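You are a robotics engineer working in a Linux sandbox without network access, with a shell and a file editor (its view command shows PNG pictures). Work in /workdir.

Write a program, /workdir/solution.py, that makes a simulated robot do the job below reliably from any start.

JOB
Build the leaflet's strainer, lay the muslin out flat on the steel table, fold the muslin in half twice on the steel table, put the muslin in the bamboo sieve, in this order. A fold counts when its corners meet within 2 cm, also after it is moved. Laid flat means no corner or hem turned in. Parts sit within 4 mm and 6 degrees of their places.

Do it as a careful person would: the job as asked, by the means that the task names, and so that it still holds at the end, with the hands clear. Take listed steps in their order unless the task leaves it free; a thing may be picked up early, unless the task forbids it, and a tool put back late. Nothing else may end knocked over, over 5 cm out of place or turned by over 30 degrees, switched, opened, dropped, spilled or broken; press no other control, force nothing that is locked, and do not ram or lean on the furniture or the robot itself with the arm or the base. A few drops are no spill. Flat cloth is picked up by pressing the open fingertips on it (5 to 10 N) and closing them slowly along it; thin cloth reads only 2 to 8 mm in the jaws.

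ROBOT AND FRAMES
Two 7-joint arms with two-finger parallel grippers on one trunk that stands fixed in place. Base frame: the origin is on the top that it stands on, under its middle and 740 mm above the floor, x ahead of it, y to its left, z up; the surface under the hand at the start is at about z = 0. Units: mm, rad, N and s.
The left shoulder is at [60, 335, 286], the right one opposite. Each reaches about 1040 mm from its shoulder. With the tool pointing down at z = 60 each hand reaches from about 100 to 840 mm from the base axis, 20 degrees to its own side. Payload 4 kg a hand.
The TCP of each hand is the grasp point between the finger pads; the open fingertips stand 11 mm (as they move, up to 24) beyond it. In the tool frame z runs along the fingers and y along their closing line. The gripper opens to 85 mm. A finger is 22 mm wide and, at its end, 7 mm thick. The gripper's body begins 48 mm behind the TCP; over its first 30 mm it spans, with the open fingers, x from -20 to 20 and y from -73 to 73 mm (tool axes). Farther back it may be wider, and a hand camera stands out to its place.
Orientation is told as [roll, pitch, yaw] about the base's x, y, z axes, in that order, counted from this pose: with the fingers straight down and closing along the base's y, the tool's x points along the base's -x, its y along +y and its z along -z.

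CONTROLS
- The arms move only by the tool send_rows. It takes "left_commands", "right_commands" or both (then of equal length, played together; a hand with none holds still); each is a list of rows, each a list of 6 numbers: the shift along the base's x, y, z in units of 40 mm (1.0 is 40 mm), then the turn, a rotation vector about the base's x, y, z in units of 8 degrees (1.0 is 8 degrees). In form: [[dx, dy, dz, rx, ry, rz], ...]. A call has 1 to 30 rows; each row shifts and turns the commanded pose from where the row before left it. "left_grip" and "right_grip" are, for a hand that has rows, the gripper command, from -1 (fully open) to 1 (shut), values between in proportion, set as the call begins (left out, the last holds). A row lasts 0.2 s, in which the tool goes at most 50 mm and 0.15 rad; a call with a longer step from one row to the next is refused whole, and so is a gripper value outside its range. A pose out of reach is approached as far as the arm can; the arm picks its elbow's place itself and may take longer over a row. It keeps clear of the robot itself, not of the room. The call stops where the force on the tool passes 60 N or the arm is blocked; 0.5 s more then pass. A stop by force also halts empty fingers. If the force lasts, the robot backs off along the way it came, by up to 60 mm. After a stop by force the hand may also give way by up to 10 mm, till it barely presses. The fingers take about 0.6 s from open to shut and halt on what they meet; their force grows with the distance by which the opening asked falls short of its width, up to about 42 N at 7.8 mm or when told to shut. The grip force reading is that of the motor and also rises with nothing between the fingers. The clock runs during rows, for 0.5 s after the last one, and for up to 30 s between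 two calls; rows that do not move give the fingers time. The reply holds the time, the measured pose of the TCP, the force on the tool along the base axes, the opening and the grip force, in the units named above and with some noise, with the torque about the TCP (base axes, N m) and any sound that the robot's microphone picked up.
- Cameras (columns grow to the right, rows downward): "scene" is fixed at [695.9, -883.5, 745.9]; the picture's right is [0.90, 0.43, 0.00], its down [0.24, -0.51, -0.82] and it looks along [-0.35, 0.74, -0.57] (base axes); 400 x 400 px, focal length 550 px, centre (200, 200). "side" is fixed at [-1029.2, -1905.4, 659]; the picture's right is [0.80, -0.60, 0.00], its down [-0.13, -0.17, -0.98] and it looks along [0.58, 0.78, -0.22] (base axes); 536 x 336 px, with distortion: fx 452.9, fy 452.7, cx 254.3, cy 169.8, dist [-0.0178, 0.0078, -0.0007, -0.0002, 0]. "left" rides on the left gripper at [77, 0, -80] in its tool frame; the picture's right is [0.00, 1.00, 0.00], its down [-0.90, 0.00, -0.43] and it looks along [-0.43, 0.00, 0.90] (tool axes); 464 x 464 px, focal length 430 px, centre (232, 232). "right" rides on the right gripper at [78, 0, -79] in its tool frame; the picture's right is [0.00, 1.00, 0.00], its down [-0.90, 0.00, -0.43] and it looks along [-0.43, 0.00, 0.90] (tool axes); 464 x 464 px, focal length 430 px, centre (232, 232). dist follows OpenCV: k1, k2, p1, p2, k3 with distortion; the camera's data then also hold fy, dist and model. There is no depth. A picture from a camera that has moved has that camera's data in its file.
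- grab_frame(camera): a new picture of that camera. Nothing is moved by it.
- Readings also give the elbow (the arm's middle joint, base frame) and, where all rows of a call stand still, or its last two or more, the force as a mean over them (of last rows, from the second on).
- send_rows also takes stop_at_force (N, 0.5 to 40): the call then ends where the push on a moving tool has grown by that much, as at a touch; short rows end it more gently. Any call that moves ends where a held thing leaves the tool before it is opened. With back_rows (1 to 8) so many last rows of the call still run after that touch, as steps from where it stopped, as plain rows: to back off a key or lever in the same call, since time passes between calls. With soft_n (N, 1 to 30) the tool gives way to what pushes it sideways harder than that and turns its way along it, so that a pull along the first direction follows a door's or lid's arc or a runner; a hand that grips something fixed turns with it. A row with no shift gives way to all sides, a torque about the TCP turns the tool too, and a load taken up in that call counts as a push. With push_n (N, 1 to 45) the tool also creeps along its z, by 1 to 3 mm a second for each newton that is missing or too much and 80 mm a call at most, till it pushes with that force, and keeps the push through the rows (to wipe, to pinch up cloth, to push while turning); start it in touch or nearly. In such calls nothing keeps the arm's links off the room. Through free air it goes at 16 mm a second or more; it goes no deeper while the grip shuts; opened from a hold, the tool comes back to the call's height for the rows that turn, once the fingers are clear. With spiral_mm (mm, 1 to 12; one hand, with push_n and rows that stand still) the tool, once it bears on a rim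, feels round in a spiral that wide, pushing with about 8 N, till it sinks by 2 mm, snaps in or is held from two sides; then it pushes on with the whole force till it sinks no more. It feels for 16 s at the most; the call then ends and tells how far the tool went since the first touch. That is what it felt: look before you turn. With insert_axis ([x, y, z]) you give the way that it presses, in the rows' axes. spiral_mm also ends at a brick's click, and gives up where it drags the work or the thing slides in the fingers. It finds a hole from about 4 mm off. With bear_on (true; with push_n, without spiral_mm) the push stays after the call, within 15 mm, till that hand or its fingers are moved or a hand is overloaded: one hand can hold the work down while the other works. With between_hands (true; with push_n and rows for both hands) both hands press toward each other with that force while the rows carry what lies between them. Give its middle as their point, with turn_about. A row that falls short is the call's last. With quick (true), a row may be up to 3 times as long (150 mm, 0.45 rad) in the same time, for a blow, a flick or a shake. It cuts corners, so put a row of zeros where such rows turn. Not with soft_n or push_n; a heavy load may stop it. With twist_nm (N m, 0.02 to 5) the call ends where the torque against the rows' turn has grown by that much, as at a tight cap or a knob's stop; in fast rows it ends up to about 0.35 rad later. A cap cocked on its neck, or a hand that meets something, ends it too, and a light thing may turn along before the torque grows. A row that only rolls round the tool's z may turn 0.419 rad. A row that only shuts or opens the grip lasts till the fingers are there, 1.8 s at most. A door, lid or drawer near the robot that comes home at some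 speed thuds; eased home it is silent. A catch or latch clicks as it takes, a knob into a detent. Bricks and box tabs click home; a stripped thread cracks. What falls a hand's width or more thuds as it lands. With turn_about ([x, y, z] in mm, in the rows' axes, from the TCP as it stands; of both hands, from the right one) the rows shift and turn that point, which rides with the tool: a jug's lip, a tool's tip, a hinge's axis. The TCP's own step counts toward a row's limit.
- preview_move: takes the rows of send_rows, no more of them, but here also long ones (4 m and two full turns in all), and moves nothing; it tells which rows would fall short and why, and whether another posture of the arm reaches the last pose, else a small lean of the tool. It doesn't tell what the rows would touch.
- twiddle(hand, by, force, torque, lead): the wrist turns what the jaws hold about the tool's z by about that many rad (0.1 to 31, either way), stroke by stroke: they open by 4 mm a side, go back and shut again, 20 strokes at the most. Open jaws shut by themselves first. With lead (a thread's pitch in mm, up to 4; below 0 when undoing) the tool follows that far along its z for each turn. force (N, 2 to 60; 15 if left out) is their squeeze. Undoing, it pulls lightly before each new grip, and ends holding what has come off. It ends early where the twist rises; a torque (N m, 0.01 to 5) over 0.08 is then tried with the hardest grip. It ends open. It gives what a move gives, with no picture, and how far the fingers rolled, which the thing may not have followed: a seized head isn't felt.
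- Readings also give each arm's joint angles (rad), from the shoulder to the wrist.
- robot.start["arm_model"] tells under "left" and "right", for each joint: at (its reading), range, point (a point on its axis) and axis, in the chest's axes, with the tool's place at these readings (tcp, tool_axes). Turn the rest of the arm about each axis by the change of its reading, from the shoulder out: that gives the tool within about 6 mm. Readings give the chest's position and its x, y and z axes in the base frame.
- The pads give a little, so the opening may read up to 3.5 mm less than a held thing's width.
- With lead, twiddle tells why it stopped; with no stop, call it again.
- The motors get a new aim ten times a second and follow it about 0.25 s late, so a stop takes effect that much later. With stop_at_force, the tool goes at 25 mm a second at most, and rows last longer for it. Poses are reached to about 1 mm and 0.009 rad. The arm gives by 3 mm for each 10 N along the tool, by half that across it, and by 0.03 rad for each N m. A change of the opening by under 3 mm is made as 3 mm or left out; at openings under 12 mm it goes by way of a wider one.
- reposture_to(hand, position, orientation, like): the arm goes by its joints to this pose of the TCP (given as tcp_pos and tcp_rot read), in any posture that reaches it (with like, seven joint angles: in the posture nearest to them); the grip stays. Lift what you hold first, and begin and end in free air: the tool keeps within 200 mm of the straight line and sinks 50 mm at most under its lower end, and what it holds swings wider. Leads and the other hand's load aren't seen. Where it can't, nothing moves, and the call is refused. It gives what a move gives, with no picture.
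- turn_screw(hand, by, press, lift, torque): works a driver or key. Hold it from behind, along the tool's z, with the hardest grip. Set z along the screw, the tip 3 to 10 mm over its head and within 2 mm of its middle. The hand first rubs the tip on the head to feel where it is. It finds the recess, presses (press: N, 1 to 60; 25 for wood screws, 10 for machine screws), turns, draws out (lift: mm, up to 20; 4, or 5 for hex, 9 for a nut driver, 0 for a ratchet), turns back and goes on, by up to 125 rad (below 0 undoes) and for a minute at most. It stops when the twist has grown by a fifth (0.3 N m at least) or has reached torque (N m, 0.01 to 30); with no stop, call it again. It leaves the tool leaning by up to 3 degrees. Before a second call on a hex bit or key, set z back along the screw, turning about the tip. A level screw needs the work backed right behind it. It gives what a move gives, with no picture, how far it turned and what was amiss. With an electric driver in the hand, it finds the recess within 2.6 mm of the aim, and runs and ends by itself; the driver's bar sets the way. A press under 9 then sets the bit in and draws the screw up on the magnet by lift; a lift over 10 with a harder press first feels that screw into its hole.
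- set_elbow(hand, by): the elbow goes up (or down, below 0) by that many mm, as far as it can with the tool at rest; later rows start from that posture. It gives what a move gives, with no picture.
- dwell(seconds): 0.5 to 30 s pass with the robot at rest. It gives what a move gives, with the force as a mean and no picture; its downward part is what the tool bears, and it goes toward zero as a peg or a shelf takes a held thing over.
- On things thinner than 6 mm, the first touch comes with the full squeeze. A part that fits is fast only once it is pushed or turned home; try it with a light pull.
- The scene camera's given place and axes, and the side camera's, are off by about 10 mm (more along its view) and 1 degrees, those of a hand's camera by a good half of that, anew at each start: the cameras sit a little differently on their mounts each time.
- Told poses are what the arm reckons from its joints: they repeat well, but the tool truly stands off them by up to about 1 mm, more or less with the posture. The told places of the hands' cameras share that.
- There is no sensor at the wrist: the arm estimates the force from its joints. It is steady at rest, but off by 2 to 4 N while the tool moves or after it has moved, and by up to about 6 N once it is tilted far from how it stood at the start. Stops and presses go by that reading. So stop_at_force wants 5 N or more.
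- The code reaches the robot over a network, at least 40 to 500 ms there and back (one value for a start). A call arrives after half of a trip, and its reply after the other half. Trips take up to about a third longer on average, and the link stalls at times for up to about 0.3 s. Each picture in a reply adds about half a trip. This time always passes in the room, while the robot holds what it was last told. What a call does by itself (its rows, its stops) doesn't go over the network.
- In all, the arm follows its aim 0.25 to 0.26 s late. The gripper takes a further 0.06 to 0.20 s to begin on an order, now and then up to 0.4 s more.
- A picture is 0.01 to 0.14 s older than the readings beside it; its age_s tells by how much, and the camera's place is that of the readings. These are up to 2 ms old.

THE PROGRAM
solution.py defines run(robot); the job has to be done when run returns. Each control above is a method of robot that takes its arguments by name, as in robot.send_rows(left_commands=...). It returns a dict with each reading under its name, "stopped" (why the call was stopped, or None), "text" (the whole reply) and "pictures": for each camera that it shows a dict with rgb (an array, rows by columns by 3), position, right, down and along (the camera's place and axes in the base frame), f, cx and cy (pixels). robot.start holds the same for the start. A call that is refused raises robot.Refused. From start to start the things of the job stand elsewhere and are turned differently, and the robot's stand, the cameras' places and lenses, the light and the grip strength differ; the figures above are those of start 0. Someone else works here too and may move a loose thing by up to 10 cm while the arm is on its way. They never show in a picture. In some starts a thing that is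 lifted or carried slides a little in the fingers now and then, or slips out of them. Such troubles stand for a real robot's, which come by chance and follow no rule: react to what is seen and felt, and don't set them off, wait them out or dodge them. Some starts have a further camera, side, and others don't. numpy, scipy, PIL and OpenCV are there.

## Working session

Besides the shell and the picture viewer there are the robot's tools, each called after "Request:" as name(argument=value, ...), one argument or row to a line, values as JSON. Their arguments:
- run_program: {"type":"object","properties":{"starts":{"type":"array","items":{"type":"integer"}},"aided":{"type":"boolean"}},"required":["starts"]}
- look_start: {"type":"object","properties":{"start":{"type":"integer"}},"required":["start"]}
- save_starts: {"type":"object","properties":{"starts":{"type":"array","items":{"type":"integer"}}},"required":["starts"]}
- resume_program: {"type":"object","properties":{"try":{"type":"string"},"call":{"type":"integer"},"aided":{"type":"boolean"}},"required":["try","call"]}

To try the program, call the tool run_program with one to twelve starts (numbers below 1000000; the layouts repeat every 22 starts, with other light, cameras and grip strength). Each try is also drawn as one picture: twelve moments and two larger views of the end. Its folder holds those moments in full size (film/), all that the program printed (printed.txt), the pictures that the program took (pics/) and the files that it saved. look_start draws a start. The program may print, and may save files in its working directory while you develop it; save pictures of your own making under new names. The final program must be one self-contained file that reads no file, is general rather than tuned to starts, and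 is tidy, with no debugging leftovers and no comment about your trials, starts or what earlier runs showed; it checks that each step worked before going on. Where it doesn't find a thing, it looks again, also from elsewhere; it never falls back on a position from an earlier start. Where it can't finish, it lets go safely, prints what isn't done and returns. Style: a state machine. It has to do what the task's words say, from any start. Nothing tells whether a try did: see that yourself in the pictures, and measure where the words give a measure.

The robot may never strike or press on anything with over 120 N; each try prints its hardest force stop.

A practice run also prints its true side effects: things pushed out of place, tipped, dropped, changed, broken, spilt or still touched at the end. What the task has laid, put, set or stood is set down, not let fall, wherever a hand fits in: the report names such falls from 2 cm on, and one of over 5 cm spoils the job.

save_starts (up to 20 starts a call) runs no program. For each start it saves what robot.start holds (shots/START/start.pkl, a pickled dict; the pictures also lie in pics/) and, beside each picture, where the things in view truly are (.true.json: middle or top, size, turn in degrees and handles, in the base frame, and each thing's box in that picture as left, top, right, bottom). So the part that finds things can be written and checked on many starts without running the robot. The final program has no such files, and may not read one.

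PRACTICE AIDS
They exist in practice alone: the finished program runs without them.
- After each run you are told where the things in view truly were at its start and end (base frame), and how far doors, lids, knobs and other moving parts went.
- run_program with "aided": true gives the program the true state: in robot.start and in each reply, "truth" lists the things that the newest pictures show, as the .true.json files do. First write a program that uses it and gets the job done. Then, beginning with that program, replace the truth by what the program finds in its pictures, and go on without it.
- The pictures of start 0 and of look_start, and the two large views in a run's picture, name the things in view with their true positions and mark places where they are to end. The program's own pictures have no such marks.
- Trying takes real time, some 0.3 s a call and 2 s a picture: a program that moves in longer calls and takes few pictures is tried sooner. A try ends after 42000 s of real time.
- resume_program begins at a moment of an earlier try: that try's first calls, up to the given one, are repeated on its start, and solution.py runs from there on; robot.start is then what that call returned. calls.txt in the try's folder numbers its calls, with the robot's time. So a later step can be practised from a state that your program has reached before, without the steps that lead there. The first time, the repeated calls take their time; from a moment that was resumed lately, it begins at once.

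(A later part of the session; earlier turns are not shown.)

```bash
cd /workdir; cat src/60_courses.py
```

```text
# ---------------------------------------------------------------- courses for the muslin

HEM = 315   # the muslin's side

# The fingertips' way down with hanging cloth: how far beyond the middle of its place, how high, and how far pointing back.
TRAILING = ((-234, 330, 0), (-69, 150, 0), (92, 34, 20), (136, 8, 20))
LAYING = ((-230, 330, 45), (-230, 250, 45), (-150, 185, 38), (-69, 120, 30), (92, 34, 20), (136, 8, 20))
UNFURLING = ((-230, 420, 45), (-230, 330, 45), (-60, 190, 35), (175, 34, 20), (215, 8, 20))
DRAPING = ((-170, 175, 45), (-170, 85, 45), (-65, 40, 35), (70, 8, 28))

# The folded muslin's corners are slid over the table's edge and taken there by their faces, with a level hand.
OVERHANG, BITE = 42, 38
# The fingertips' way up from there, and their way down along a diagonal of the sieve, going backwards.
LIFTING = ((0, -11, -90), (4, 25, -65), (25, 90, -35), (70, 170, -15), (100, 250, 0))
STOWING = ((104, 245, -20), (99, 185, -20), (34, 140, -25), (-31, 75, -30), (-58, 34, -33))


@dataclass(frozen=True)
class Stack:
    """How to handle the muslin with so many layers."""
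    size: tuple
    opening: float   # of the fingers before a pinch
    skim: float      # the height at which a fingertip passes just over it
    pinches: tuple   # at each end of a crease: how far ahead of it, how far inside the edge, and how far leaning out


STACKS = (Stack((HEM, HEM), 35, 2.5, ((1.2, 20, 0), (1.8, 20, 0))),
          Stack((HEM, 154), 50, 4.5, ((-2, 25, 9), (1, 17, 21))),
          Stack((154, 154), 41, 8, ()))


def span_of(poses):
    """From the right hand's fingertips to the left hand's."""
    return fingertips(poses["left"]) - fingertips(poses["right"])


def widened(poses, span):
    """The two hands' poses, with their fingertips so far apart."""
    way = span_of(poses)
    return {hand: p + pose(*SIDE[hand] * unit(way) * (span - length(way)) / 2) for hand, p in poses.items()}


def raised(poses, z):
    return {hand: p + pose(z=z) for hand, p in poses.items()}


@dataclass(frozen=True)
class Leeway:
    """How freely the hands may lean from their ideal poses."""
    give: tuple = (45, 45, 35)         # the yaw, pitch and roll that cost as much as a pose at the limit
    first: tuple = (YAW, PITCH, ROLL)  # the angles that may change at the first pose
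    then: tuple = None                 # the give after that, if the hands should keep to their first lean


AT_A_TIP = Leeway(first=(YAW, PITCH))
AT_AN_EDGE = Leeway((22, 40, 35), (PITCH,))
IN_A_FOLD = Leeway((22, 40, 35), (PITCH,), (8, 12, 22))
IN_A_STROKE = Leeway((45, 25, 35))
IN_A_SLIDE = Leeway((1, 40, 1), (PITCH,), (1, 1, 1))
HELD_FLAT = Leeway((8, 8, 30), ())


def plan_course(room, stations, limit=np.inf, leeway=Leeway()):
    """Leans the hands to suit, at each of these poses of their fingertips. Gives the cost and the hands' poses."""
    def leaning(station, leans):
        return {hand: holding(tip + lean) for (hand, tip), lean in zip(station.items(), leans)}

    hands = list(stations[0])
    leans = usual = np.zeros((len(hands), 6))
    give, worst, course = leeway.give, 0.0, []
    for station in stations:
        suited = [station] + stations[-1:] * bool(leeway.then and not course)

        def cost(leans, before=leans):
            return (max(awkwardness(room, leaning(each, leans)) for each in suited)
                    + ((np.vstack([leans - usual, leans - before])[:, 3:] / give) ** 2).sum() / 3)

        changes = [way * change.reshape(-1, 6) for j, change in enumerate(np.eye(leans.size)) for way in (6, -6)
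                   if j % 6 in ((YAW, PITCH, ROLL) if course else leeway.first)]
        least, improving = cost(leans), True
        while improving and least > 0.02:
            improving = False
            for change in changes:
                if (value := cost(leans + change)) < least - 0.003:
                    least, leans, improving = value, leans + change, True
        if len(suited) > 1:
            usual, give = leans, leeway.then
        course.append(leaning(station, leans))
        on_the_way = zip(*(between(course[-2:][0][hand], course[-1][hand], 4) for hand in hands))
        worst = max(worst, least, *(awkwardness(room, dict(zip(hands, pair))) for pair in on_the_way))
        if worst > limit:
            return np.inf, None
    return worst, course


# Which hand takes the left end of a line of cloth, and how each is turned to it.
TWO_HANDED = list(itertools.product((HANDS, HANDS[::-1]), itertools.product((90, 270), repeat=2)))
ONE_HANDED = [([hand], [yaw]) for hand in HANDS for yaw in (90, 270)]


def line(middle, span, splay=0.0):
    """The poses of the left and the right end of a line that lies across this pose, each so far turned outward."""
    return [placed(middle, pose(0, side * span / 2, 0, side * splay)) for side in (1, -1)]


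def plan_line(room, lines, leeway, limit=4.0, holds=TWO_HANDED):
    """The easiest way to hold a line of cloth by its ends and take it through these places: the cost and the course.

    Each place is given as the poses of the line's left and right end.
    """
    best = np.inf, None
    for hold in holds:
        stations = [{} for _ in lines]
        for ends, hand, yaw in zip(zip(*lines), *hold):
            tips = [placed(end, pose(yaw=yaw)) for end in ends]
            for station, tip in zip(stations, tips):
                station[hand] = tip + unwound(hand, tips[0]) - tips[0]
        cost, course = plan_course(room, stations, min(limit, best[0]), leeway)
        if course:
            best = cost, course
    return best


def edge_pose(left, right):
    """The pose midway between two points that has them to its left and its right."""
    return pose(*(left + right)[:2] / 2, 0, heading(left - right) - 90)


@dataclass
class Grasp:
    """Two places for pinching the muslin, in anticlockwise order, each as a pose that points out of the cloth."""
    places: list
    splay: float   # how far they are turned away from each other once the hem between them is straight
    span: float    # how far apart they are then

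    @property
    def leeway(self):
        return AT_A_TIP if self.splay else AT_AN_EDGE


def grasp_tips(a, b, inset):
    return Grasp([pose(*tip.place - inset * tip.outward, 0, heading(tip.outward)) for tip in (a, b)], 45, HEM - 28)


def grasp_hem(points):
    """Pinches square on a hem that runs through these points, near its ends."""
    inset, depth, lean, places = 28, 8.5, 2, []
    for run, side in ((points, -1), (points[::-1], 1)):
        near, place, far = (run[(length(run - run[0]) > inset + more).argmax()] for more in (-10, 0, 25))
        outward = side * across(unit(far - near))
        places.append(pose(*place - depth * outward, 0, heading(outward), lean))
    return Grasp(places, 0, HEM - 2 * inset)


def creases_of(outline, folds):
    """The ends of the lines that halve the cloth. Where it lies skewed, they are turned to share out the miss."""
    corners = outline.corners if folds else outline.extremes
    halves = (corners + np.roll(corners, -1, axis=0)) / 2
    for k in range(0, 4, 1 + folds):
        way = unit(halves[k - 1] - halves[k - 3])
        skew = (halves[k] - halves[k - 2]) @ way
        yield halves[[k, k - 2]] - np.outer((1, -1), 0.15 * skew * way)


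def slide_to(room, outline, outward, places, cost=lambda place: 0):
    """The way of the cloth's middle to where it has room to turn this side to the left, and on to the best of these places."""
    start, turn = pose(*outline.middle, 0, heading(outward)), wrap(90 - heading(outward))
    rim = to_local(start, at_height(outline.points, 5))
    goal = min((pose(*place, 0, start[YAW] + turn) for place in places),
               key=lambda p: cost(p[:2]) + max(0, 1 - room.distances(to_base(p, rim)).min() / 45))
    swept = np.vstack([to_base(pose(yaw=start[YAW] + share * turn), rim[::6]) for share in np.linspace(0, 1, 13)])
    swept = cv2.convexHull(np.float32(swept[:, :2]))[:, 0]
    swept = np.vstack(between(swept, np.roll(swept, 1, axis=0), 5))
    hubs = Grid((200, 0), (480, room.left_edge), 10).points.reshape(-1, 2)
    free = room.distances(at_height(hubs[:, None] + swept, 5).reshape(-1, 3)).reshape(len(hubs), -1).min(axis=1)
    free = np.minimum(free, room.left_edge + 30 - hubs[:, 1] - swept[:, 1].max())
    hub = hubs[(np.minimum(free, 35) - (length(hubs - goal[:2]) + length(hubs - start[:2])) / 20).argmax()]
    return [start, pose(*hub, 0, start[YAW]), pose(*hub, 0, goal[YAW]), goal]


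def slide_to_edge(room, outline, corner):
    """The way to where this corner juts over the table's edge."""
    y = room.left_edge + OVERHANG - length(corner - outline.middle)
    return slide_to(room, outline, corner - outline.middle, [(x, y) for x in (360, 340, 320, 300)])


def slide_to_hands(room, outline, outward):
    """The way to where the hands can come close together on the doubled cloth."""
    def cost(place):
        ends = {"left": pose(53, 0, 0, 180, -9), "right": pose(-60, 0, 0, 360, -21)}
        return awkwardness(room, {hand: holding(pose(*place) + end) for hand, end in ends.items()}) + length(place - [360, 200]) / 1000

    return slide_to(room, outline, outward, Grid((260, 160), (390, room.left_edge - 185), 20).points.reshape(-1, 2), cost)


def along(frame, path):
    """The poses of a path that is given by distance ahead, height and tilt."""
    return [placed(frame, pose(ahead, 0, z)) + pose(pitch=tilt) for ahead, z, tilt in path]


def plan_stowing(room, corner, sieve):
    """The course for lifting the muslin by this corner and laying it along a diagonal of the sieve."""
    up = along(pose(corner[0], corner[1] - BITE, 0, -90), LIFTING)
    down = along(pose(*sieve[:2], sieve[2] + 4, wrap(sieve[YAW], 90) - 45), STOWING)
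    room = copy.copy(room)
    room.things = [thing for thing in room.things if thing.shape is LEAFLET]
    path = [*up, *between(up[-1] + pose(z=80), down[0], 4), *down[1:]]
    return plan_line(room, [[p] for p in path], HELD_FLAT, holds=ONE_HANDED[:2])[1]


def trailing(start, middle, angle, path):
    """The way of a line of cloth up till it hangs free, over to a lane and down into it."""
    lane = pose(*middle, 0, start[YAW] + wrap(angle - start[YAW]))
    down = along(lane, path)
    up = start + pose(z=down[0][2])
    return [up, *between(up, down[0], 1 + int(abs(lane[YAW] - start[YAW]) / 35)), *down[1:]]


def lanes_in(room):
    """For each direction of laying, the cost and the best place for the muslin's middle."""
    middles, half = Grid((220, -60), (460, 300), 10).points.reshape(-1, 2), HEM / 2
    rim = half * np.array([p for p in itertools.product(np.linspace(-1, 1, 9), repeat=2) if 1 in np.abs(p)])
    corners = half * box_corners([(-1, 1)] * 2)
    lanes = []
    for angle in range(0, 360, 15):
        def laid(points):
            return middles[:, None] + points @ axes_of(pose(yaw=angle))[:2, :2].T

        def free(points, z):
            return room.distances(at_height(laid(points), z).reshape(-1, 3)).reshape(len(middles), -1)

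        needs = ((free(rim, 10), 55, 45), (free(corners, 10), 70, 45), (free(rim, 160), 110, 55),
                 (free(rim - [90, 0], 10), 25, 65), (room.left_edge - laid(corners)[..., 1], 50, 35),
                 (length(laid(corners) - SHOULDER["left"][:2]), 230, 90))
        costs = sum((np.maximum(margin - distances.min(axis=1), 0) / scale) ** 2 for distances, margin, scale in needs)
        costs += (length(middles - [360, 0]) / 900) ** 2
        lanes.append((costs.min(), angle, middles[costs.argmin()], TRAILING))
    for x in range(270, 381, 20):
        middle = np.array([x, room.left_edge - 200])
        free = room.distances(at_height(middle + rim, 10)).min()
        if free > 12:
            lanes.append((abs(x - 301) / 1e5 - 1.5 + (max(0, 55 - free) / 45) ** 2, 270, middle, LAYING))
    return lanes


def shortfall(outline):
    """By how much each of the outline's sides is too short."""
    return np.maximum(HEM - outline.sides, 0)


def strokes_for(outline, diagonal):
    """Strokes (end, direction, length) out to each corner that is turned in or too near its neighbour."""
    corners, missing = outline.corners, shortfall(outline)
    for k, dent in enumerate(outline.dents):
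        hems, strokes = unit(corners[k] - corners[[(k + 1) % 4, k - 1]]), []
        for hem, other, short in zip(hems, hems[::-1], missing[[k, k - 1]]):
            if short > 16 or dent > 12 and not diagonal:
                strokes.append((corners[k] - max(14, dent) * other + (15 + short) * hem, hem, min(2 * (dent + short) + 55, 150)))
        if diagonal and dent > 12:
            yield corners[k] + 8 * hems.sum(axis=0), unit(hems.sum(axis=0)), np.clip(2 * dent + 50, 75, 150)
        yield from strokes


def holds_for(corners, start, outward):
    """The best places for holding the cloth with these corners down against a stroke from this start."""
    places = (start - back * outward + side * aside * across(outward)
              for aside in (0, 40, 70, 100) for back in (140, 180, 110, 85, 60, 35) for side in (1, -1)[:1 + bool(aside)]
              if np.hypot(back, aside) > 80)
    return [place for place in places if cv2.pointPolygonTest(np.float32(corners), place.tolist(), True) > 20][:5]


def hem_cost(outline, a, b):
    """Low where the outline between two tips looks like a whole hem between two corners."""
    span = length(b.place - a.place)
    bulge = (outline.stretch(a, b) - a.place) @ -across(unit(b.place - a.place))
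    return (max(HEM - 10 - span, 4 * (span - HEM - 5), 0) / 100 + bulge.max() / 30 - bulge.min() / 100
            + sum(max(tip.angle - 92, (tip.angle - 92) / 6) for tip in (a, b)) / 40)
```

```bash
cd /workdir; cat src/65_muslin.py src/70_job.py
```

```text
# ---------------------------------------------------------------- the muslin

class OutOfReach(Setback):
    """The muslin lies where the hands cannot work on it."""


class Muslin:
    """Spreads, folds and carries the muslin."""

    def __init__(self, arms, room):
        self.arms, self.room = arms, room
        self.lanes = lanes_in(room)
        self.place, self.outline = min(self.lanes)[2], None
        self.folds = 0
        self.facing = 0.0                       # the heading of the side that was last held
        self.loose = 4                          # where the folded muslin's corners lie, in eighths of a turn from there
        self.flaws = []                         # how rumpled it was before each smoothing since it was last put down
        self.tried, self.hoped = [], 0.0        # where it was last held, and the cover that should have come of it
        self.shifts = self.misses = 0

    # ---- looking

    def glance(self, place):
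        """A view from each hand, looking back towards the robot, where the steel mirrors least."""
        place = np.clip(place, (230, -90), (420, 170))
        return self.arms.look_from({
            hand: self.arms.viewpoint(hand, at_height(place + [-15, 50 * SIDE[hand]], 0), 560,
                                      [180 + 35 * SIDE[hand]], (20, 28)) for hand in HANDS})

    def look(self):
        """Finds the outline, and looks from elsewhere for as long as that shows more of it."""
        views, place, unseen = [], self.place, np.inf
        for elsewhere in ((330, -60), (330, 260), (200, 60), None):
            views += self.glance(place)
            self.outline, place = find_cloth(views, self.room), elsewhere
            if self.outline is not None:
                if not 12 <= len(self.outline.hidden) < unseen - 8:
                    break
                place, unseen = self.outline.hidden.mean(axis=0), len(self.outline.hidden)
        if self.outline is None:
            raise Setback("the muslin is not in view on the table")
        self.place = self.outline.middle
        a, b, c, d = self.outline.corners if self.cover > 0.8 else self.outline.box
        self.facing += wrap(heading(b + c - a - d) + 90 - self.facing, 180 if self.folds == 1 else 90)
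        note('LOOK', len(views), round(self.outline.area / HEM ** 2, 2), self.outline.sides, self.outline.dents, self.place, true('muslin'))

    def check_edges(self, hands, places):
        """Makes sure, from close by, that the muslin's edges still run through these places."""
        views = [self.arms.look(hand) for hand in hands]
        for place in places:
            outward = unit(place - self.place)
            found = [hem_beyond(view, place + aside * across(outward), outward, 28) for view in views for aside in (-45, 0, 45)]
            note('hems', found)
            if not any(beyond is not None and abs(beyond) < 9 for beyond in found) and not self.misses:
                self.misses += 1
                raise Setback("the muslin's edge is not where it was")

    def towards(self, eighths):
        return direction(self.facing + 45 * eighths)

    @property
    def stack(self):
        return STACKS[self.folds]

    @property
    def cover(self):
        """The area that it covers, as a share of what it should."""
        return self.outline.area / np.prod(self.stack.size)

    @property
    def flaw(self):
        return np.maximum([*self.outline.dents - 8, *shortfall(self.outline) - 10], 0).sum()

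    def is_in_shape(self):
        """Whether it lacks no more than smoothing."""
        if self.cover < 0.8 or self.outline.area < 0.88 * self.outline.size.prod():
            return False
        return (self.outline.sides < np.tile(self.stack.size, 2) + 18 + 30 * bool(self.folds)).all()

    def is_folded_evenly(self):
        """Whether its corners meet. Where they do not, the sides that they lie between come out too long."""
        ends = self.outline.extremes
        excess = length(np.roll(ends, -1, axis=0) - ends) - np.tile(self.stack.size, 2)
        note('EXCESS', excess)
        return self.is_in_shape() and excess.max() < 10.5 and (excess + np.roll(excess, 1)).max() < 14.5

    def corner_height(self):
        """How high the folded muslin's corners stand: in a low view across it, they seem to lie farther out."""
        corner = self.loose_corner
        outward = unit(corner - self.place)
        self.arms.park("right")
        view = self.arms.look_at("left", at_height(corner - 20 * outward, 0), 360, heading(outward) + np.array([0, 25]), [58])
        eye, seen = view.camera()[0], find_cloth([view], self.room) or self.outline
        seeming, real = (((outline.points - eye[:2]) @ outward).max() for outline in (seen, self.outline))
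        note('RISE', eye[2] * (1 - real / seeming), seen is self.outline)
        return eye[2] * (1 - real / seeming)

    @property
    def loose_corner(self):
        return max(self.outline.extremes, key=self.towards(self.loose).dot)

    def is_neat(self):
        """Whether no corner or hem is turned in. A corner that only curls up looks a little blunt however often it is stroked."""
        passes = min(len(self.flaws), 2)
        return (self.cover > 0.915 and self.outline.dents.max() <= 12 + 2 * passes
                and shortfall(self.outline).max() <= 16 + 5 * passes)

    def yields_to_smoothing(self):
        return len(self.flaws) < 2 or len(self.flaws) < 5 and self.flaw < self.flaws[-1] - 6

    def lies_in(self, sieve):
        """Whether the sieve's floor is covered with cloth, and its rim is bare."""
        self.arms.park("left")
        view = self.arms.look_at("right", sieve.pose[:3], 370, [270], [0])
        points = Grid((-104, -104), (105, 105), 2.0).points
        out = np.abs(points).max(axis=-1)
        cloth = pale(*view.tint) & view.clear
        floor, rim = (sample(cloth, view.project(to_base(sieve.pose, at_height(points, z)))) for z in (8, 42))
        note('END', floor[out < 60].mean(), rim[out > 101].mean(), true('muslin'))
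        return floor[out < 60].mean() > 0.5 and rim[out > 101].mean() < 0.06

    # ---- handling

    def follow(self, course, step=30, **options):
        return self.arms.move({hand: [poses[hand] for poses in course] for hand in course[0]}, step=step, **options)

    def carry(self, course, first, last, step):
        """Follows part of a course. If a hand has lost the cloth, takes it back to where the course began."""
        arms = self.arms
        try:
            self.follow(course[first:last], step)
            if min(map(arms.opening, course[0])) < 0.4:
                raise Slipped("the muslin is not between the fingers")
        except Setback:
            reached = np.argmin([sum(length(p - arms.pose(hand)) for hand, p in poses.items()) for poses in course[:last]])
            back = course[reached:0:-1] + [raised(course[0], 5)]
            self.follow(back, step, despite_slips=True)
            self.let_go(course[0])
            self.misses += 1
            raise

    def hover(self, poses, opening):
        self.arms.travel(raised(poses, 85), opening)

    def pinch(self, poses, gathered=None):
        """Presses the open fingertips on the cloth, gathers it between the hands if asked to, and closes them along it."""
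        arms = self.arms
        arms.move({hand: placed(p, pose(z=self.stack.skim + 3.5)) for hand, p in poses.items()}, step=20, rest=2)
        note('off', [fingertips(arms.pose(h)) - fingertips(p) for h, p in poses.items()])
        arms.shift(poses, (0, 0, 0), rest=7, push_n=9)
        note('off', [fingertips(arms.pose(h)) - fingertips(p) for h, p in poses.items()])
        if gathered and length(span_of(gathered) - span_of(poses)) > 8:
            arms.move({hand: arms.pose(hand) + gathered[hand] - poses[hand] for hand in HANDS}, step=8, push_n=9)
        arms.grip(poses, 0, push_n=9)
        note('pinched', [arms.opening(h) for h in poses], [fingertips(arms.pose(h)) - fingertips(p) for h, p in poses.items()])

    def clamp(self, course):
        """Takes the edge that juts over the table's between the level fingers, in the first pose of a course."""
        arms, ((hand, p),) = self.arms, course[0].items()
        beside = placed(p, pose(z=45))
        arms.travel({hand: beside + pose(z=130)}, 60)
        arms.move({hand: beside - pose(z=10)}, step=25, rest=2)
        snap(arms, 'b', course[0])
        arms.move({hand: p - pose(z=10)}, step=8, stop_at_force=9)
        arms.shift([hand], (0, 0, 10), rest=0)
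        arms.grip([hand], 0, rest=1)
        note('pinched', [arms.opening(hand)], arms.force(hand))
        snap(arms, 'c', course[0])
        if arms.opening(hand) < 0.4:
            arms.move({hand: [beside, beside + pose(z=200)]}, grips={hand: 20})
            raise Setback("the muslin's edge is not where it was")

    def let_go(self, poses, by=(0, 0, 20), opening=PINCH_OPENING):
        """Opens the fingers, draws them out of the cloth by this shift, and lifts them."""
        self.arms.grip(poses, opening)
        self.arms.shift(poses, by, step=8, rest=0)
        self.arms.shift(poses, (0, 0, 70), step=25, rest=0)
        self.flaws = []

    def slide(self, options, opening=WIDE_OPEN):
        """Slides the muslin under spread fingertips through the easiest of these paths, each given after its cost."""
        best, plan = 4.0, None
        for extra, path in options:
            cost, course = plan_line(self.room, [[p] for p in path], IN_A_SLIDE, best - extra, ONE_HANDED)
            if course:
                best, plan = cost + extra, course
        note('SLIDE', best, plan)
        if plan is None:
            raise OutOfReach("the muslin cannot be slid that way")
        (hand,) = plan[0]
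        self.arms.drag(hand, [poses[hand] + pose(z=self.stack.skim - 13) for poses in plan], opening)
        change = plan[-1][hand] - plan[0][hand]
        self.place, self.facing = self.place + change[:2], self.facing + change[YAW]

    def shift(self):
        """Draws it to a lane that suits the way it lies, or else a little way aside; a single layer by its leading edge."""
        yaw, rim = heading(self.outline.box[1] - self.outline.box[0]), self.outline.points
        home = min(lane for lane in self.lanes if abs(wrap(lane[1] - yaw, 90)) <= 8 or not self.is_in_shape())[2] - self.place
        ways = [home] * (not self.misses) + [home + 45 * direction(270 + 135 * (self.shifts + k)) for k in range(8)]
        way = max(ways, key=lambda way: min(25, length(way), self.room.distances(at_height(rim + way, 5)).min(),
                                            self.room.left_edge - (rim + way)[:, 1].max() - 15))
        self.shifts, self.misses = self.shifts + 1, self.misses + 1
        lead = rim[(unit(rim - self.place) @ way).argmax()] - 35 * unit(way)
        starts = [(share, pose(*lead + share * (self.place - lead), 0, heading(way) + 90)) for share in (0, 0.5, 1)]
        self.slide(((abs(share - bool(self.folds)) + abs(turn) / 90, [start + pose(yaw=turn), start + pose(*way, 0, turn)])
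                    for share, start in starts for turn in (0, 45, -45, 90)), WIDE_OPEN if self.is_in_shape() else 24)

    def slide_along(self, path):
        self.slide((turn / 300, [p + pose(yaw=turn) for p in path]) for turn in (0, 90))

    def turn(self):
        """Slides it round till its crease faces the robot."""
        self.slide_along(slide_to_hands(self.room, self.outline, self.towards(6)))

    # ---- smoothing

    def plan_stroke(self, corners, end, outward, run):
        best, plan, start = 2.0, None, end - run * outward
        for rank, place in enumerate(holds_for(corners, start, outward)):
            for turn, (stroker, holder), yaw in itertools.product((90, 270, 0, 180), (HANDS, HANDS[::-1]),
                                                                  (heading(start - place), 180, 120, 240)):
                hold, first = unwound(holder, pose(*place, 0, yaw)), unwound(stroker, pose(*start, 0, heading(outward) + turn))
                extra = 0.15 * rank + 0.4 * (turn % 180 == 0)
                if extra < best:
                    stations = [{holder: hold, stroker: first + pose(*ahead * outward)} for ahead in (0, run)]
                    cost, course = plan_course(self.room, stations, best - extra, IN_A_STROKE)
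                    if course:
                        best, plan = cost + extra - 0.05, (stroker, holder, course)
        return plan

    def stroke(self, corners, end, outward, run):
        """Holds the cloth down with one hand and brushes outward just over it with the other. Tells whether they could reach."""
        arms, plan = self.arms, self.plan_stroke(corners, end, outward, run)
        if plan is None:
            note('UNREACHED', end, outward)
            return False
        stroker, holder, (first, last) = plan
        arms.travel({hand: p + pose(z=60) for hand, p in first.items()}, 0)
        arms.move({hand: p + pose(z=self.stack.skim) for hand, p in first.items()}, step=20)
        arms.shift([holder], (0, 0, 0), rest=3, push_n=12, bear_on=True)
        arms.move({stroker: last[stroker] + pose(z=self.stack.skim)}, step=5, stop_at_force=9)
        note('stroke', arms.readings['stopped'], stroker, first[stroker], arms.pose(stroker) - last[stroker], arms.force(stroker), arms.force(holder))
        arms.shift(HANDS, (0, 0, 60), step=20, grips=dict.fromkeys(HANDS, 14))
        return True

    def smooth(self):
        """Strokes out what is turned in, by turns along the hems and along the diagonals."""
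        note('PASS', len(self.flaws))
        self.flaws.append(self.flaw)
        reached = [self.stroke(self.outline.corners, *stroke) for stroke in strokes_for(self.outline, len(self.flaws) % 2 == 0)]
        if reached and not any(reached):
            self.flaws.pop()
            raise OutOfReach("a corner of the muslin is out of reach")

    # ---- laying out

    def grasps(self):
        """Ways to take hold of what may be the ends of a hem, the likeliest first."""
        outline = self.outline

        def cost(pair):
            tried = sum(length(tip.place - place) < 60 for tip in pair for place in self.tried)
            return hem_cost(outline, *pair) + tried * (0.3 + 0.3 * self.misses + 1.2 * (self.cover < self.hoped))

        if self.is_in_shape():
            order = sorted(range(4), key=lambda k: -outline.corners[[k - 1, k]].sum(axis=0) @ self.towards(0))
            return [grasp_hem(np.linspace(*outline.corners[[k - 1, k]], 150)) for k in order]
        pairs = sorted((pair for pair in itertools.permutations(outline.tips, 2) if length(pair[0].place - pair[1].place) > 130), key=cost)
        note('PAIR', [round(cost(pair), 2) for pair in pairs[:3]])
        return [grasp_hem(outline.stretch(a, b)) if self.cover > V['edge'] and max(a.angle, b.angle) < 125 and min(a.angle, b.angle) > 60
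                else grasp_tips(a, b, 16 + 5 * (self.misses % 3)) for a, b in pairs[:10]]

    def plan_laying(self, grasp, flipped):
        """The easiest way to lift the muslin and lay it in a lane, with the same or the other face up.

        Gives the course up, the course down, and the lane's middle and heading.
        """
        ends = [place.copy() for place in grasp.places[::1 if flipped else -1]]
        start, splay, way = edge_pose(*ends), 180 - grasp.splay if flipped else grasp.splay, (ends[0] - ends[1])[:2]
        span = min(length(way), HEM - 58)
        gathered = [end - pose(*side * unit(way) * (length(way) - span) / 2) for end, side in zip(ends, (1, -1))]
        lifting = [ends, gathered, [end + pose(z=60) for end in gathered]]
        holds = [hold for hold in TWO_HANDED if plan_line(self.room, lifting[:1], grasp.leeway, 2, [hold])[1]]
        for end, side in zip(itertools.chain(*lifting), itertools.cycle((1, -1))):
            end[YAW] = start[YAW] + side * splay + wrap(end[YAW] - start[YAW] - side * splay)
        best, plan = max(0, min(self.lanes)[0]) + 3, None
        for extra, angle, middle, path in sorted((cost + abs(wrap(lane[0] - start[YAW])) / 300, *lane) for cost, *lane in self.lanes):
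            if extra + 0.25 > best:
                break
            *over, lane = trailing(start, middle, angle, path[:1])
            lines = lifting + [line(p, span, splay) for p in (*over, lane)]
            down = trailing(lane, middle, angle, path)[1:]
            cost, course = plan_line(self.room, lines + [line(p, grasp.span, splay) for p in down], grasp.leeway, min(2, best - extra), holds)
            if course:
                best, plan = cost + extra, (course[:-len(path)], course[-len(path):], middle, angle)
        return plan

    def lay_out(self):
        """Lifts the muslin by what may be a hem, draws that taut and lays it out.

        One that is in shape already is flipped, so that corners tucked under it come to lie on top.
        """
        arms, in_shape = self.arms, self.is_in_shape()
        for grasp in self.grasps():
            plan = self.plan_laying(grasp, in_shape or self.cover < 0.5 or V['flip'])
            if plan:
                break
        else:
            raise OutOfReach("no hem of the muslin is within reach")
        up, down, middle, angle = plan
        note('GRASP', grasp.splay, in_shape, 'quick' * (len(down) < 5), angle, middle)
        self.tried, self.hoped = [fingertips(p) for p in up[0].values()], 0.0
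        self.hover(up[0], STACKS[0].opening)
        self.pinch(up[0], up[1])
        self.carry(up[1:], 1, 2, 30)
        self.follow(up[3:], 40, despite_slips=True)
        if grasp.span > length(span_of(up[-1])) + 8:
            taut = self.follow(down[:1], 3, stop_at_force=7, despite_slips=True)
            down = [widened(poses, length(span_of({hand: arms.pose(hand) for hand in HANDS})) - 6 * taut) for poses in down]
            if taut:
                down = plan_course(self.room, [{hand: tip_of(p) for hand, p in poses.items()} for poses in down])[1]
        note('stretch', grasp.span, length(span_of(down[0])), [arms.opening(h) for h in HANDS])
        down = [widened(poses, length(span_of(poses)) - 2) for poses in down[1:]]
        self.follow(down, despite_slips=True)
        self.tried, self.hoped = [fingertips(p) for p in down[-1].values()], self.cover + 0.1
        self.place, self.facing, self.misses = middle, angle, 0
        self.let_go(down[-1], (*14 * direction(angle), 30), 24)

    # ---- folding and stowing

    def plan_fold(self):
        """The easiest way to lift the muslin by a line across its middle and lay it in a lane, doubled.

        Gives the course, that line's ends, and the lane's middle and heading.
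        """
        options = [(abs(wrap(270 - edge_pose(*ends)[YAW])) / 400 + abs(x - 400) / 500, ends, np.array([x, self.room.left_edge - 125]), 270)
                   for ends in creases_of(self.outline, self.folds) for x in range(310, 431, 30)]
        retry, best, plan = (0, 3, -3, 1.5, -1.5)[self.misses % 5], 4.0, None
        for extra, ends, middle, angle in sorted(options, key=lambda option: option[0]):
            if extra + 0.2 > best:
                break
            start, half = placed(edge_pose(*ends), pose(retry)), length(ends[0] - ends[1]) / 2
            lines = [[placed(p, pose(ahead, side * (half - inset - (p is not start)), roll=-side * lean))
                      for side, (ahead, inset, lean) in zip((1, -1), self.stack.pinches)]
                     for p in (start, start + pose(z=40), *trailing(start, middle, angle, DRAPING))]
            cost, course = plan_line(self.room, lines, IN_A_FOLD, min(2.5, best - extra))
            if course:
                best, plan = cost + extra, (course, ends, middle, angle)
        note('FOLD', self.folds, best, plan and ([p[3:] for p in plan[0][0].values()], [p[3:] for p in plan[0][-1].values()], plan[1:]))
        return plan

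    def fold(self):
        """Lifts the muslin by its middle, so that its halves come to hang edge on edge, and trails them onto the table.

        Fingers that stay far apart are propped on a ridge and do not hold the inner layer: they spread it out again.
        """
        plan = self.plan_fold()
        if plan is None:
            raise OutOfReach("the muslin's middle is out of reach")
        course, ends, middle, angle = plan
        self.hover(course[0], self.stack.opening)
        self.check_edges(HANDS, ends)
        self.pinch(course[0])
        if self.folds and max(map(self.arms.opening, HANDS)) > 5.3:
            self.arms.grip(HANDS, self.stack.opening, push_n=9)
            self.arms.shift(HANDS, (0, 0, 70), step=25)
            self.misses += 1
            note('PROPPED')
            return
        self.carry(course, 1, 3, 20)
        self.carry(course, 3, -3, 30)
        self.follow(course[-3:], 17, despite_slips=True)
        self.loose = 4 - self.folds * int(np.sign((ends[0] - ends[1]) @ self.towards(4)))
        self.place, self.facing, self.folds, self.misses = middle, angle, self.folds + 1, 0
        self.let_go(course[-1], (*20 * direction(angle), 24), 20)

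    def unfold(self):
        """Lifts the top layer alone by its corner till the folds fall open, and trails the muslin onto the table."""
        outward = unit(self.towards(self.loose) + self.towards(2) * (self.folds == 1))
        start = pose(*max(self.outline.extremes, key=outward.dot) - 48 * outward, 0, heading(outward))
        best, plan = np.inf, None
        for (extra, angle, middle, _), flip in itertools.product(sorted(self.lanes)[:10], (0, 180)):
            path = [start + pose(z=z, yaw=flip) for z in (0, 60)] + trailing(start + pose(yaw=flip), middle, angle, UNFURLING)
            cost, course = plan_line(self.room, [[p] for p in path], AT_A_TIP, min(2, best - extra), ONE_HANDED)
            if course:
                best, plan = cost + extra - 0.1, (course, middle, angle)
        note('UNFOLD', best, plan and (plan[0][0], plan[1:]))
        if plan is None:
            raise OutOfReach("the muslin's corners are out of reach")
        course, self.place, angle = plan
        self.hover(course[0], 30)
        self.pinch(course[0])
        self.carry(course, 1, 2, 30)
        self.folds, self.tried, self.hoped = 0, [], 0.0
        self.follow(course[2:], 40, despite_slips=True)
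        self.let_go(course[-1], (*14 * direction(angle), 30), 24)

    def stow(self, sieve):
        """Takes all four corners of the folded muslin at the table's edge, and trails it into the sieve."""
        corner = self.loose_corner
        path = slide_to_edge(self.room, self.outline, corner)
        course = plan_stowing(self.room, to_base(path[-1], to_local(path[0], at_height(corner, 0))), sieve.pose)
        note('STOW', course and [c['left'][3:] for c in course[:1] + course[-5:]])
        if course is None:
            raise OutOfReach("the folded muslin is out of reach")
        self.slide_along(path)
        slid = find_cloth(self.glance(self.place), self.room)
        note('slid', slid and slid.middle - path[-1][:2])
        if slid is None or length(slid.middle + [0, OVERHANG / 5] - path[-1][:2]) > 16:
            raise Setback("the muslin has not come to the table's edge")
        self.arms.travel({"right": ASIDE})
        self.clamp(course)
        self.carry(course, 1, 3, 20)
        self.carry(course, 3, -4, 30)
        snap(self.arms, 'o', course[0])
        self.follow(course[-4:], 15, despite_slips=True)
        self.let_go(course[0], 40 * axes_of(course[-1]["left"])[:, 2], 16)


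# ---------------------------------------------------------------- the state machine

State = Enum("State", "SURVEY INSPECT ADD_BATTEN ADD_SIEVE ASSESS LAY_OUT SMOOTH SHIFT TURN FOLD UNFOLD CHECK_CORNERS STOW VERIFY DONE")


class Job:
    """Each state's action gives the next state. A setback leads to the state's fallback, which looks again."""

    def __init__(self, robot):
        self.robot, self.room = robot, Room()
        self.arms = Arms(robot, self.room)
        self.strainer = Strainer(self.arms, self.room)
        self.muslin = None
        self.built = self.laid_flat = self.stowed = False
        # For each state: its action, its fallback, and how often it may be entered.
        self.states = {
            State.SURVEY: (self.survey, State.SURVEY, 3),
            State.INSPECT: (self.inspect, State.INSPECT, 36),
            State.ADD_BATTEN: (self.add_batten, State.INSPECT, 16),
            State.ADD_SIEVE: (self.add_sieve, State.INSPECT, 8),
            State.ASSESS: (self.assess, State.ASSESS, 150),
            State.LAY_OUT: (self.lay_out, State.ASSESS, 30),
            State.SMOOTH: (self.smooth, State.ASSESS, 30),
            State.SHIFT: (self.shift, State.ASSESS, 10),
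            State.TURN: (self.turn, State.ASSESS, 10),
            State.FOLD: (self.fold, State.ASSESS, 40),
            State.UNFOLD: (self.unfold, State.ASSESS, 10),
            State.CHECK_CORNERS: (self.check_corners, State.STOW, 20),
            State.STOW: (self.stow, State.ASSESS, 8),
            State.VERIFY: (self.verify, State.ASSESS, 8)}

    def run(self):
        state, entries = State.SURVEY, Counter()
        while state is not State.DONE:
            action, fallback, limit = self.states[state]
            entries[state] += 1
            if entries[state] > limit:
                break
            note('STATE', state.name)
            try:
                state = action()
            except OutOfReach as setback:
                note('SETBACK', setback)
                print(f"{state.name}: {setback}")
                state = State.SHIFT
            except (Setback, self.robot.Refused) as setback:
                note('SETBACK', setback)
                print(f"{state.name}: {setback}")
                state = fallback
                with suppress(Setback, self.robot.Refused):
                    self.arms.settle()
        with suppress(Setback, self.robot.Refused):
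            self.arms.settle()
        print("Done." if state is State.DONE else "Not done: " + ", ".join(self.steps_left()) + ".")

    def steps_left(self):
        steps = {"building the strainer": self.built, "laying the muslin out flat": self.laid_flat,
                 "folding the muslin twice": self.laid_flat and self.muslin.folds == 2, "putting the muslin in the sieve": False}
        return [step for step, done in steps.items() if not done]

    def survey(self):
        self.strainer.survey()
        return State.INSPECT

    def inspect(self):
        strainer = self.strainer
        strainer.inspect_pan()
        note('pan', strainer.pan.pose, [(p.pose, round(p.match, 2)) for k in SEATS for p in strainer.parts[k]], true('pan'), true('sieve'))
        self.built = not strainer.free_seats(SIEVE)
        if not self.built:
            return State.ADD_BATTEN if strainer.free_seats(BATTEN) and not strainer.parts[SIEVE] else State.ADD_SIEVE
        self.muslin = self.muslin or Muslin(self.arms, self.room)
        keep(self)
        return State.VERIFY if self.stowed else State.ASSESS

    def add_batten(self):
        self.strainer.add(BATTEN)
        return State.INSPECT

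    def add_sieve(self):
        self.strainer.add(SIEVE)
        return State.INSPECT

    def assess(self):
        """Looks at the muslin and chooses what it needs. After a fold that has gone wrong it is laid out anew."""
        muslin = self.muslin
        muslin.look()
        if muslin.outline.points[:, 1].max() > self.room.left_edge - 10:
            return State.SHIFT
        if muslin.folds and muslin.cover < 1.35:
            if not muslin.is_folded_evenly() and not (muslin.folds == 2 and muslin.is_in_shape() and V['go']):
                return State.UNFOLD
            if muslin.folds == 2:
                return State.CHECK_CORNERS
            return State.TURN if abs(wrap(muslin.facing - 180)) > 20 else State.FOLD
        muslin.folds = 0
        if muslin.is_in_shape() and muslin.is_neat():
            self.laid_flat = True
            return State.FOLD
        return State.SMOOTH if muslin.is_in_shape() and muslin.yields_to_smoothing() else State.LAY_OUT

    def lay_out(self):
        self.muslin.lay_out()
        return State.ASSESS

    def smooth(self):
        self.muslin.smooth()
        return State.ASSESS

    def shift(self):
        self.muslin.shift()
        return State.ASSESS

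    def turn(self):
        self.muslin.turn()
        return State.ASSESS

    def fold(self):
        self.muslin.fold()
        return State.ASSESS

    def unfold(self):
        self.muslin.unfold()
        return State.ASSESS

    def check_corners(self):
        return State.STOW if self.muslin.corner_height() < 16 or V['go'] else State.UNFOLD

    def stow(self):
        self.strainer.inspect_pan()
        if not self.strainer.free_seats(SIEVE):
            self.muslin.stow(self.strainer.parts[SIEVE][0])
            self.stowed = True
        return State.VERIFY if V.get('on') else State.INSPECT

    def verify(self):
        self.stowed = self.muslin.lies_in(self.strainer.parts[SIEVE][0])
        if not self.stowed and not V.get('on'):
            raise Setback("the muslin does not lie wholly in the sieve")
        return State.DONE


def run(robot):
    Job(robot).run()
```

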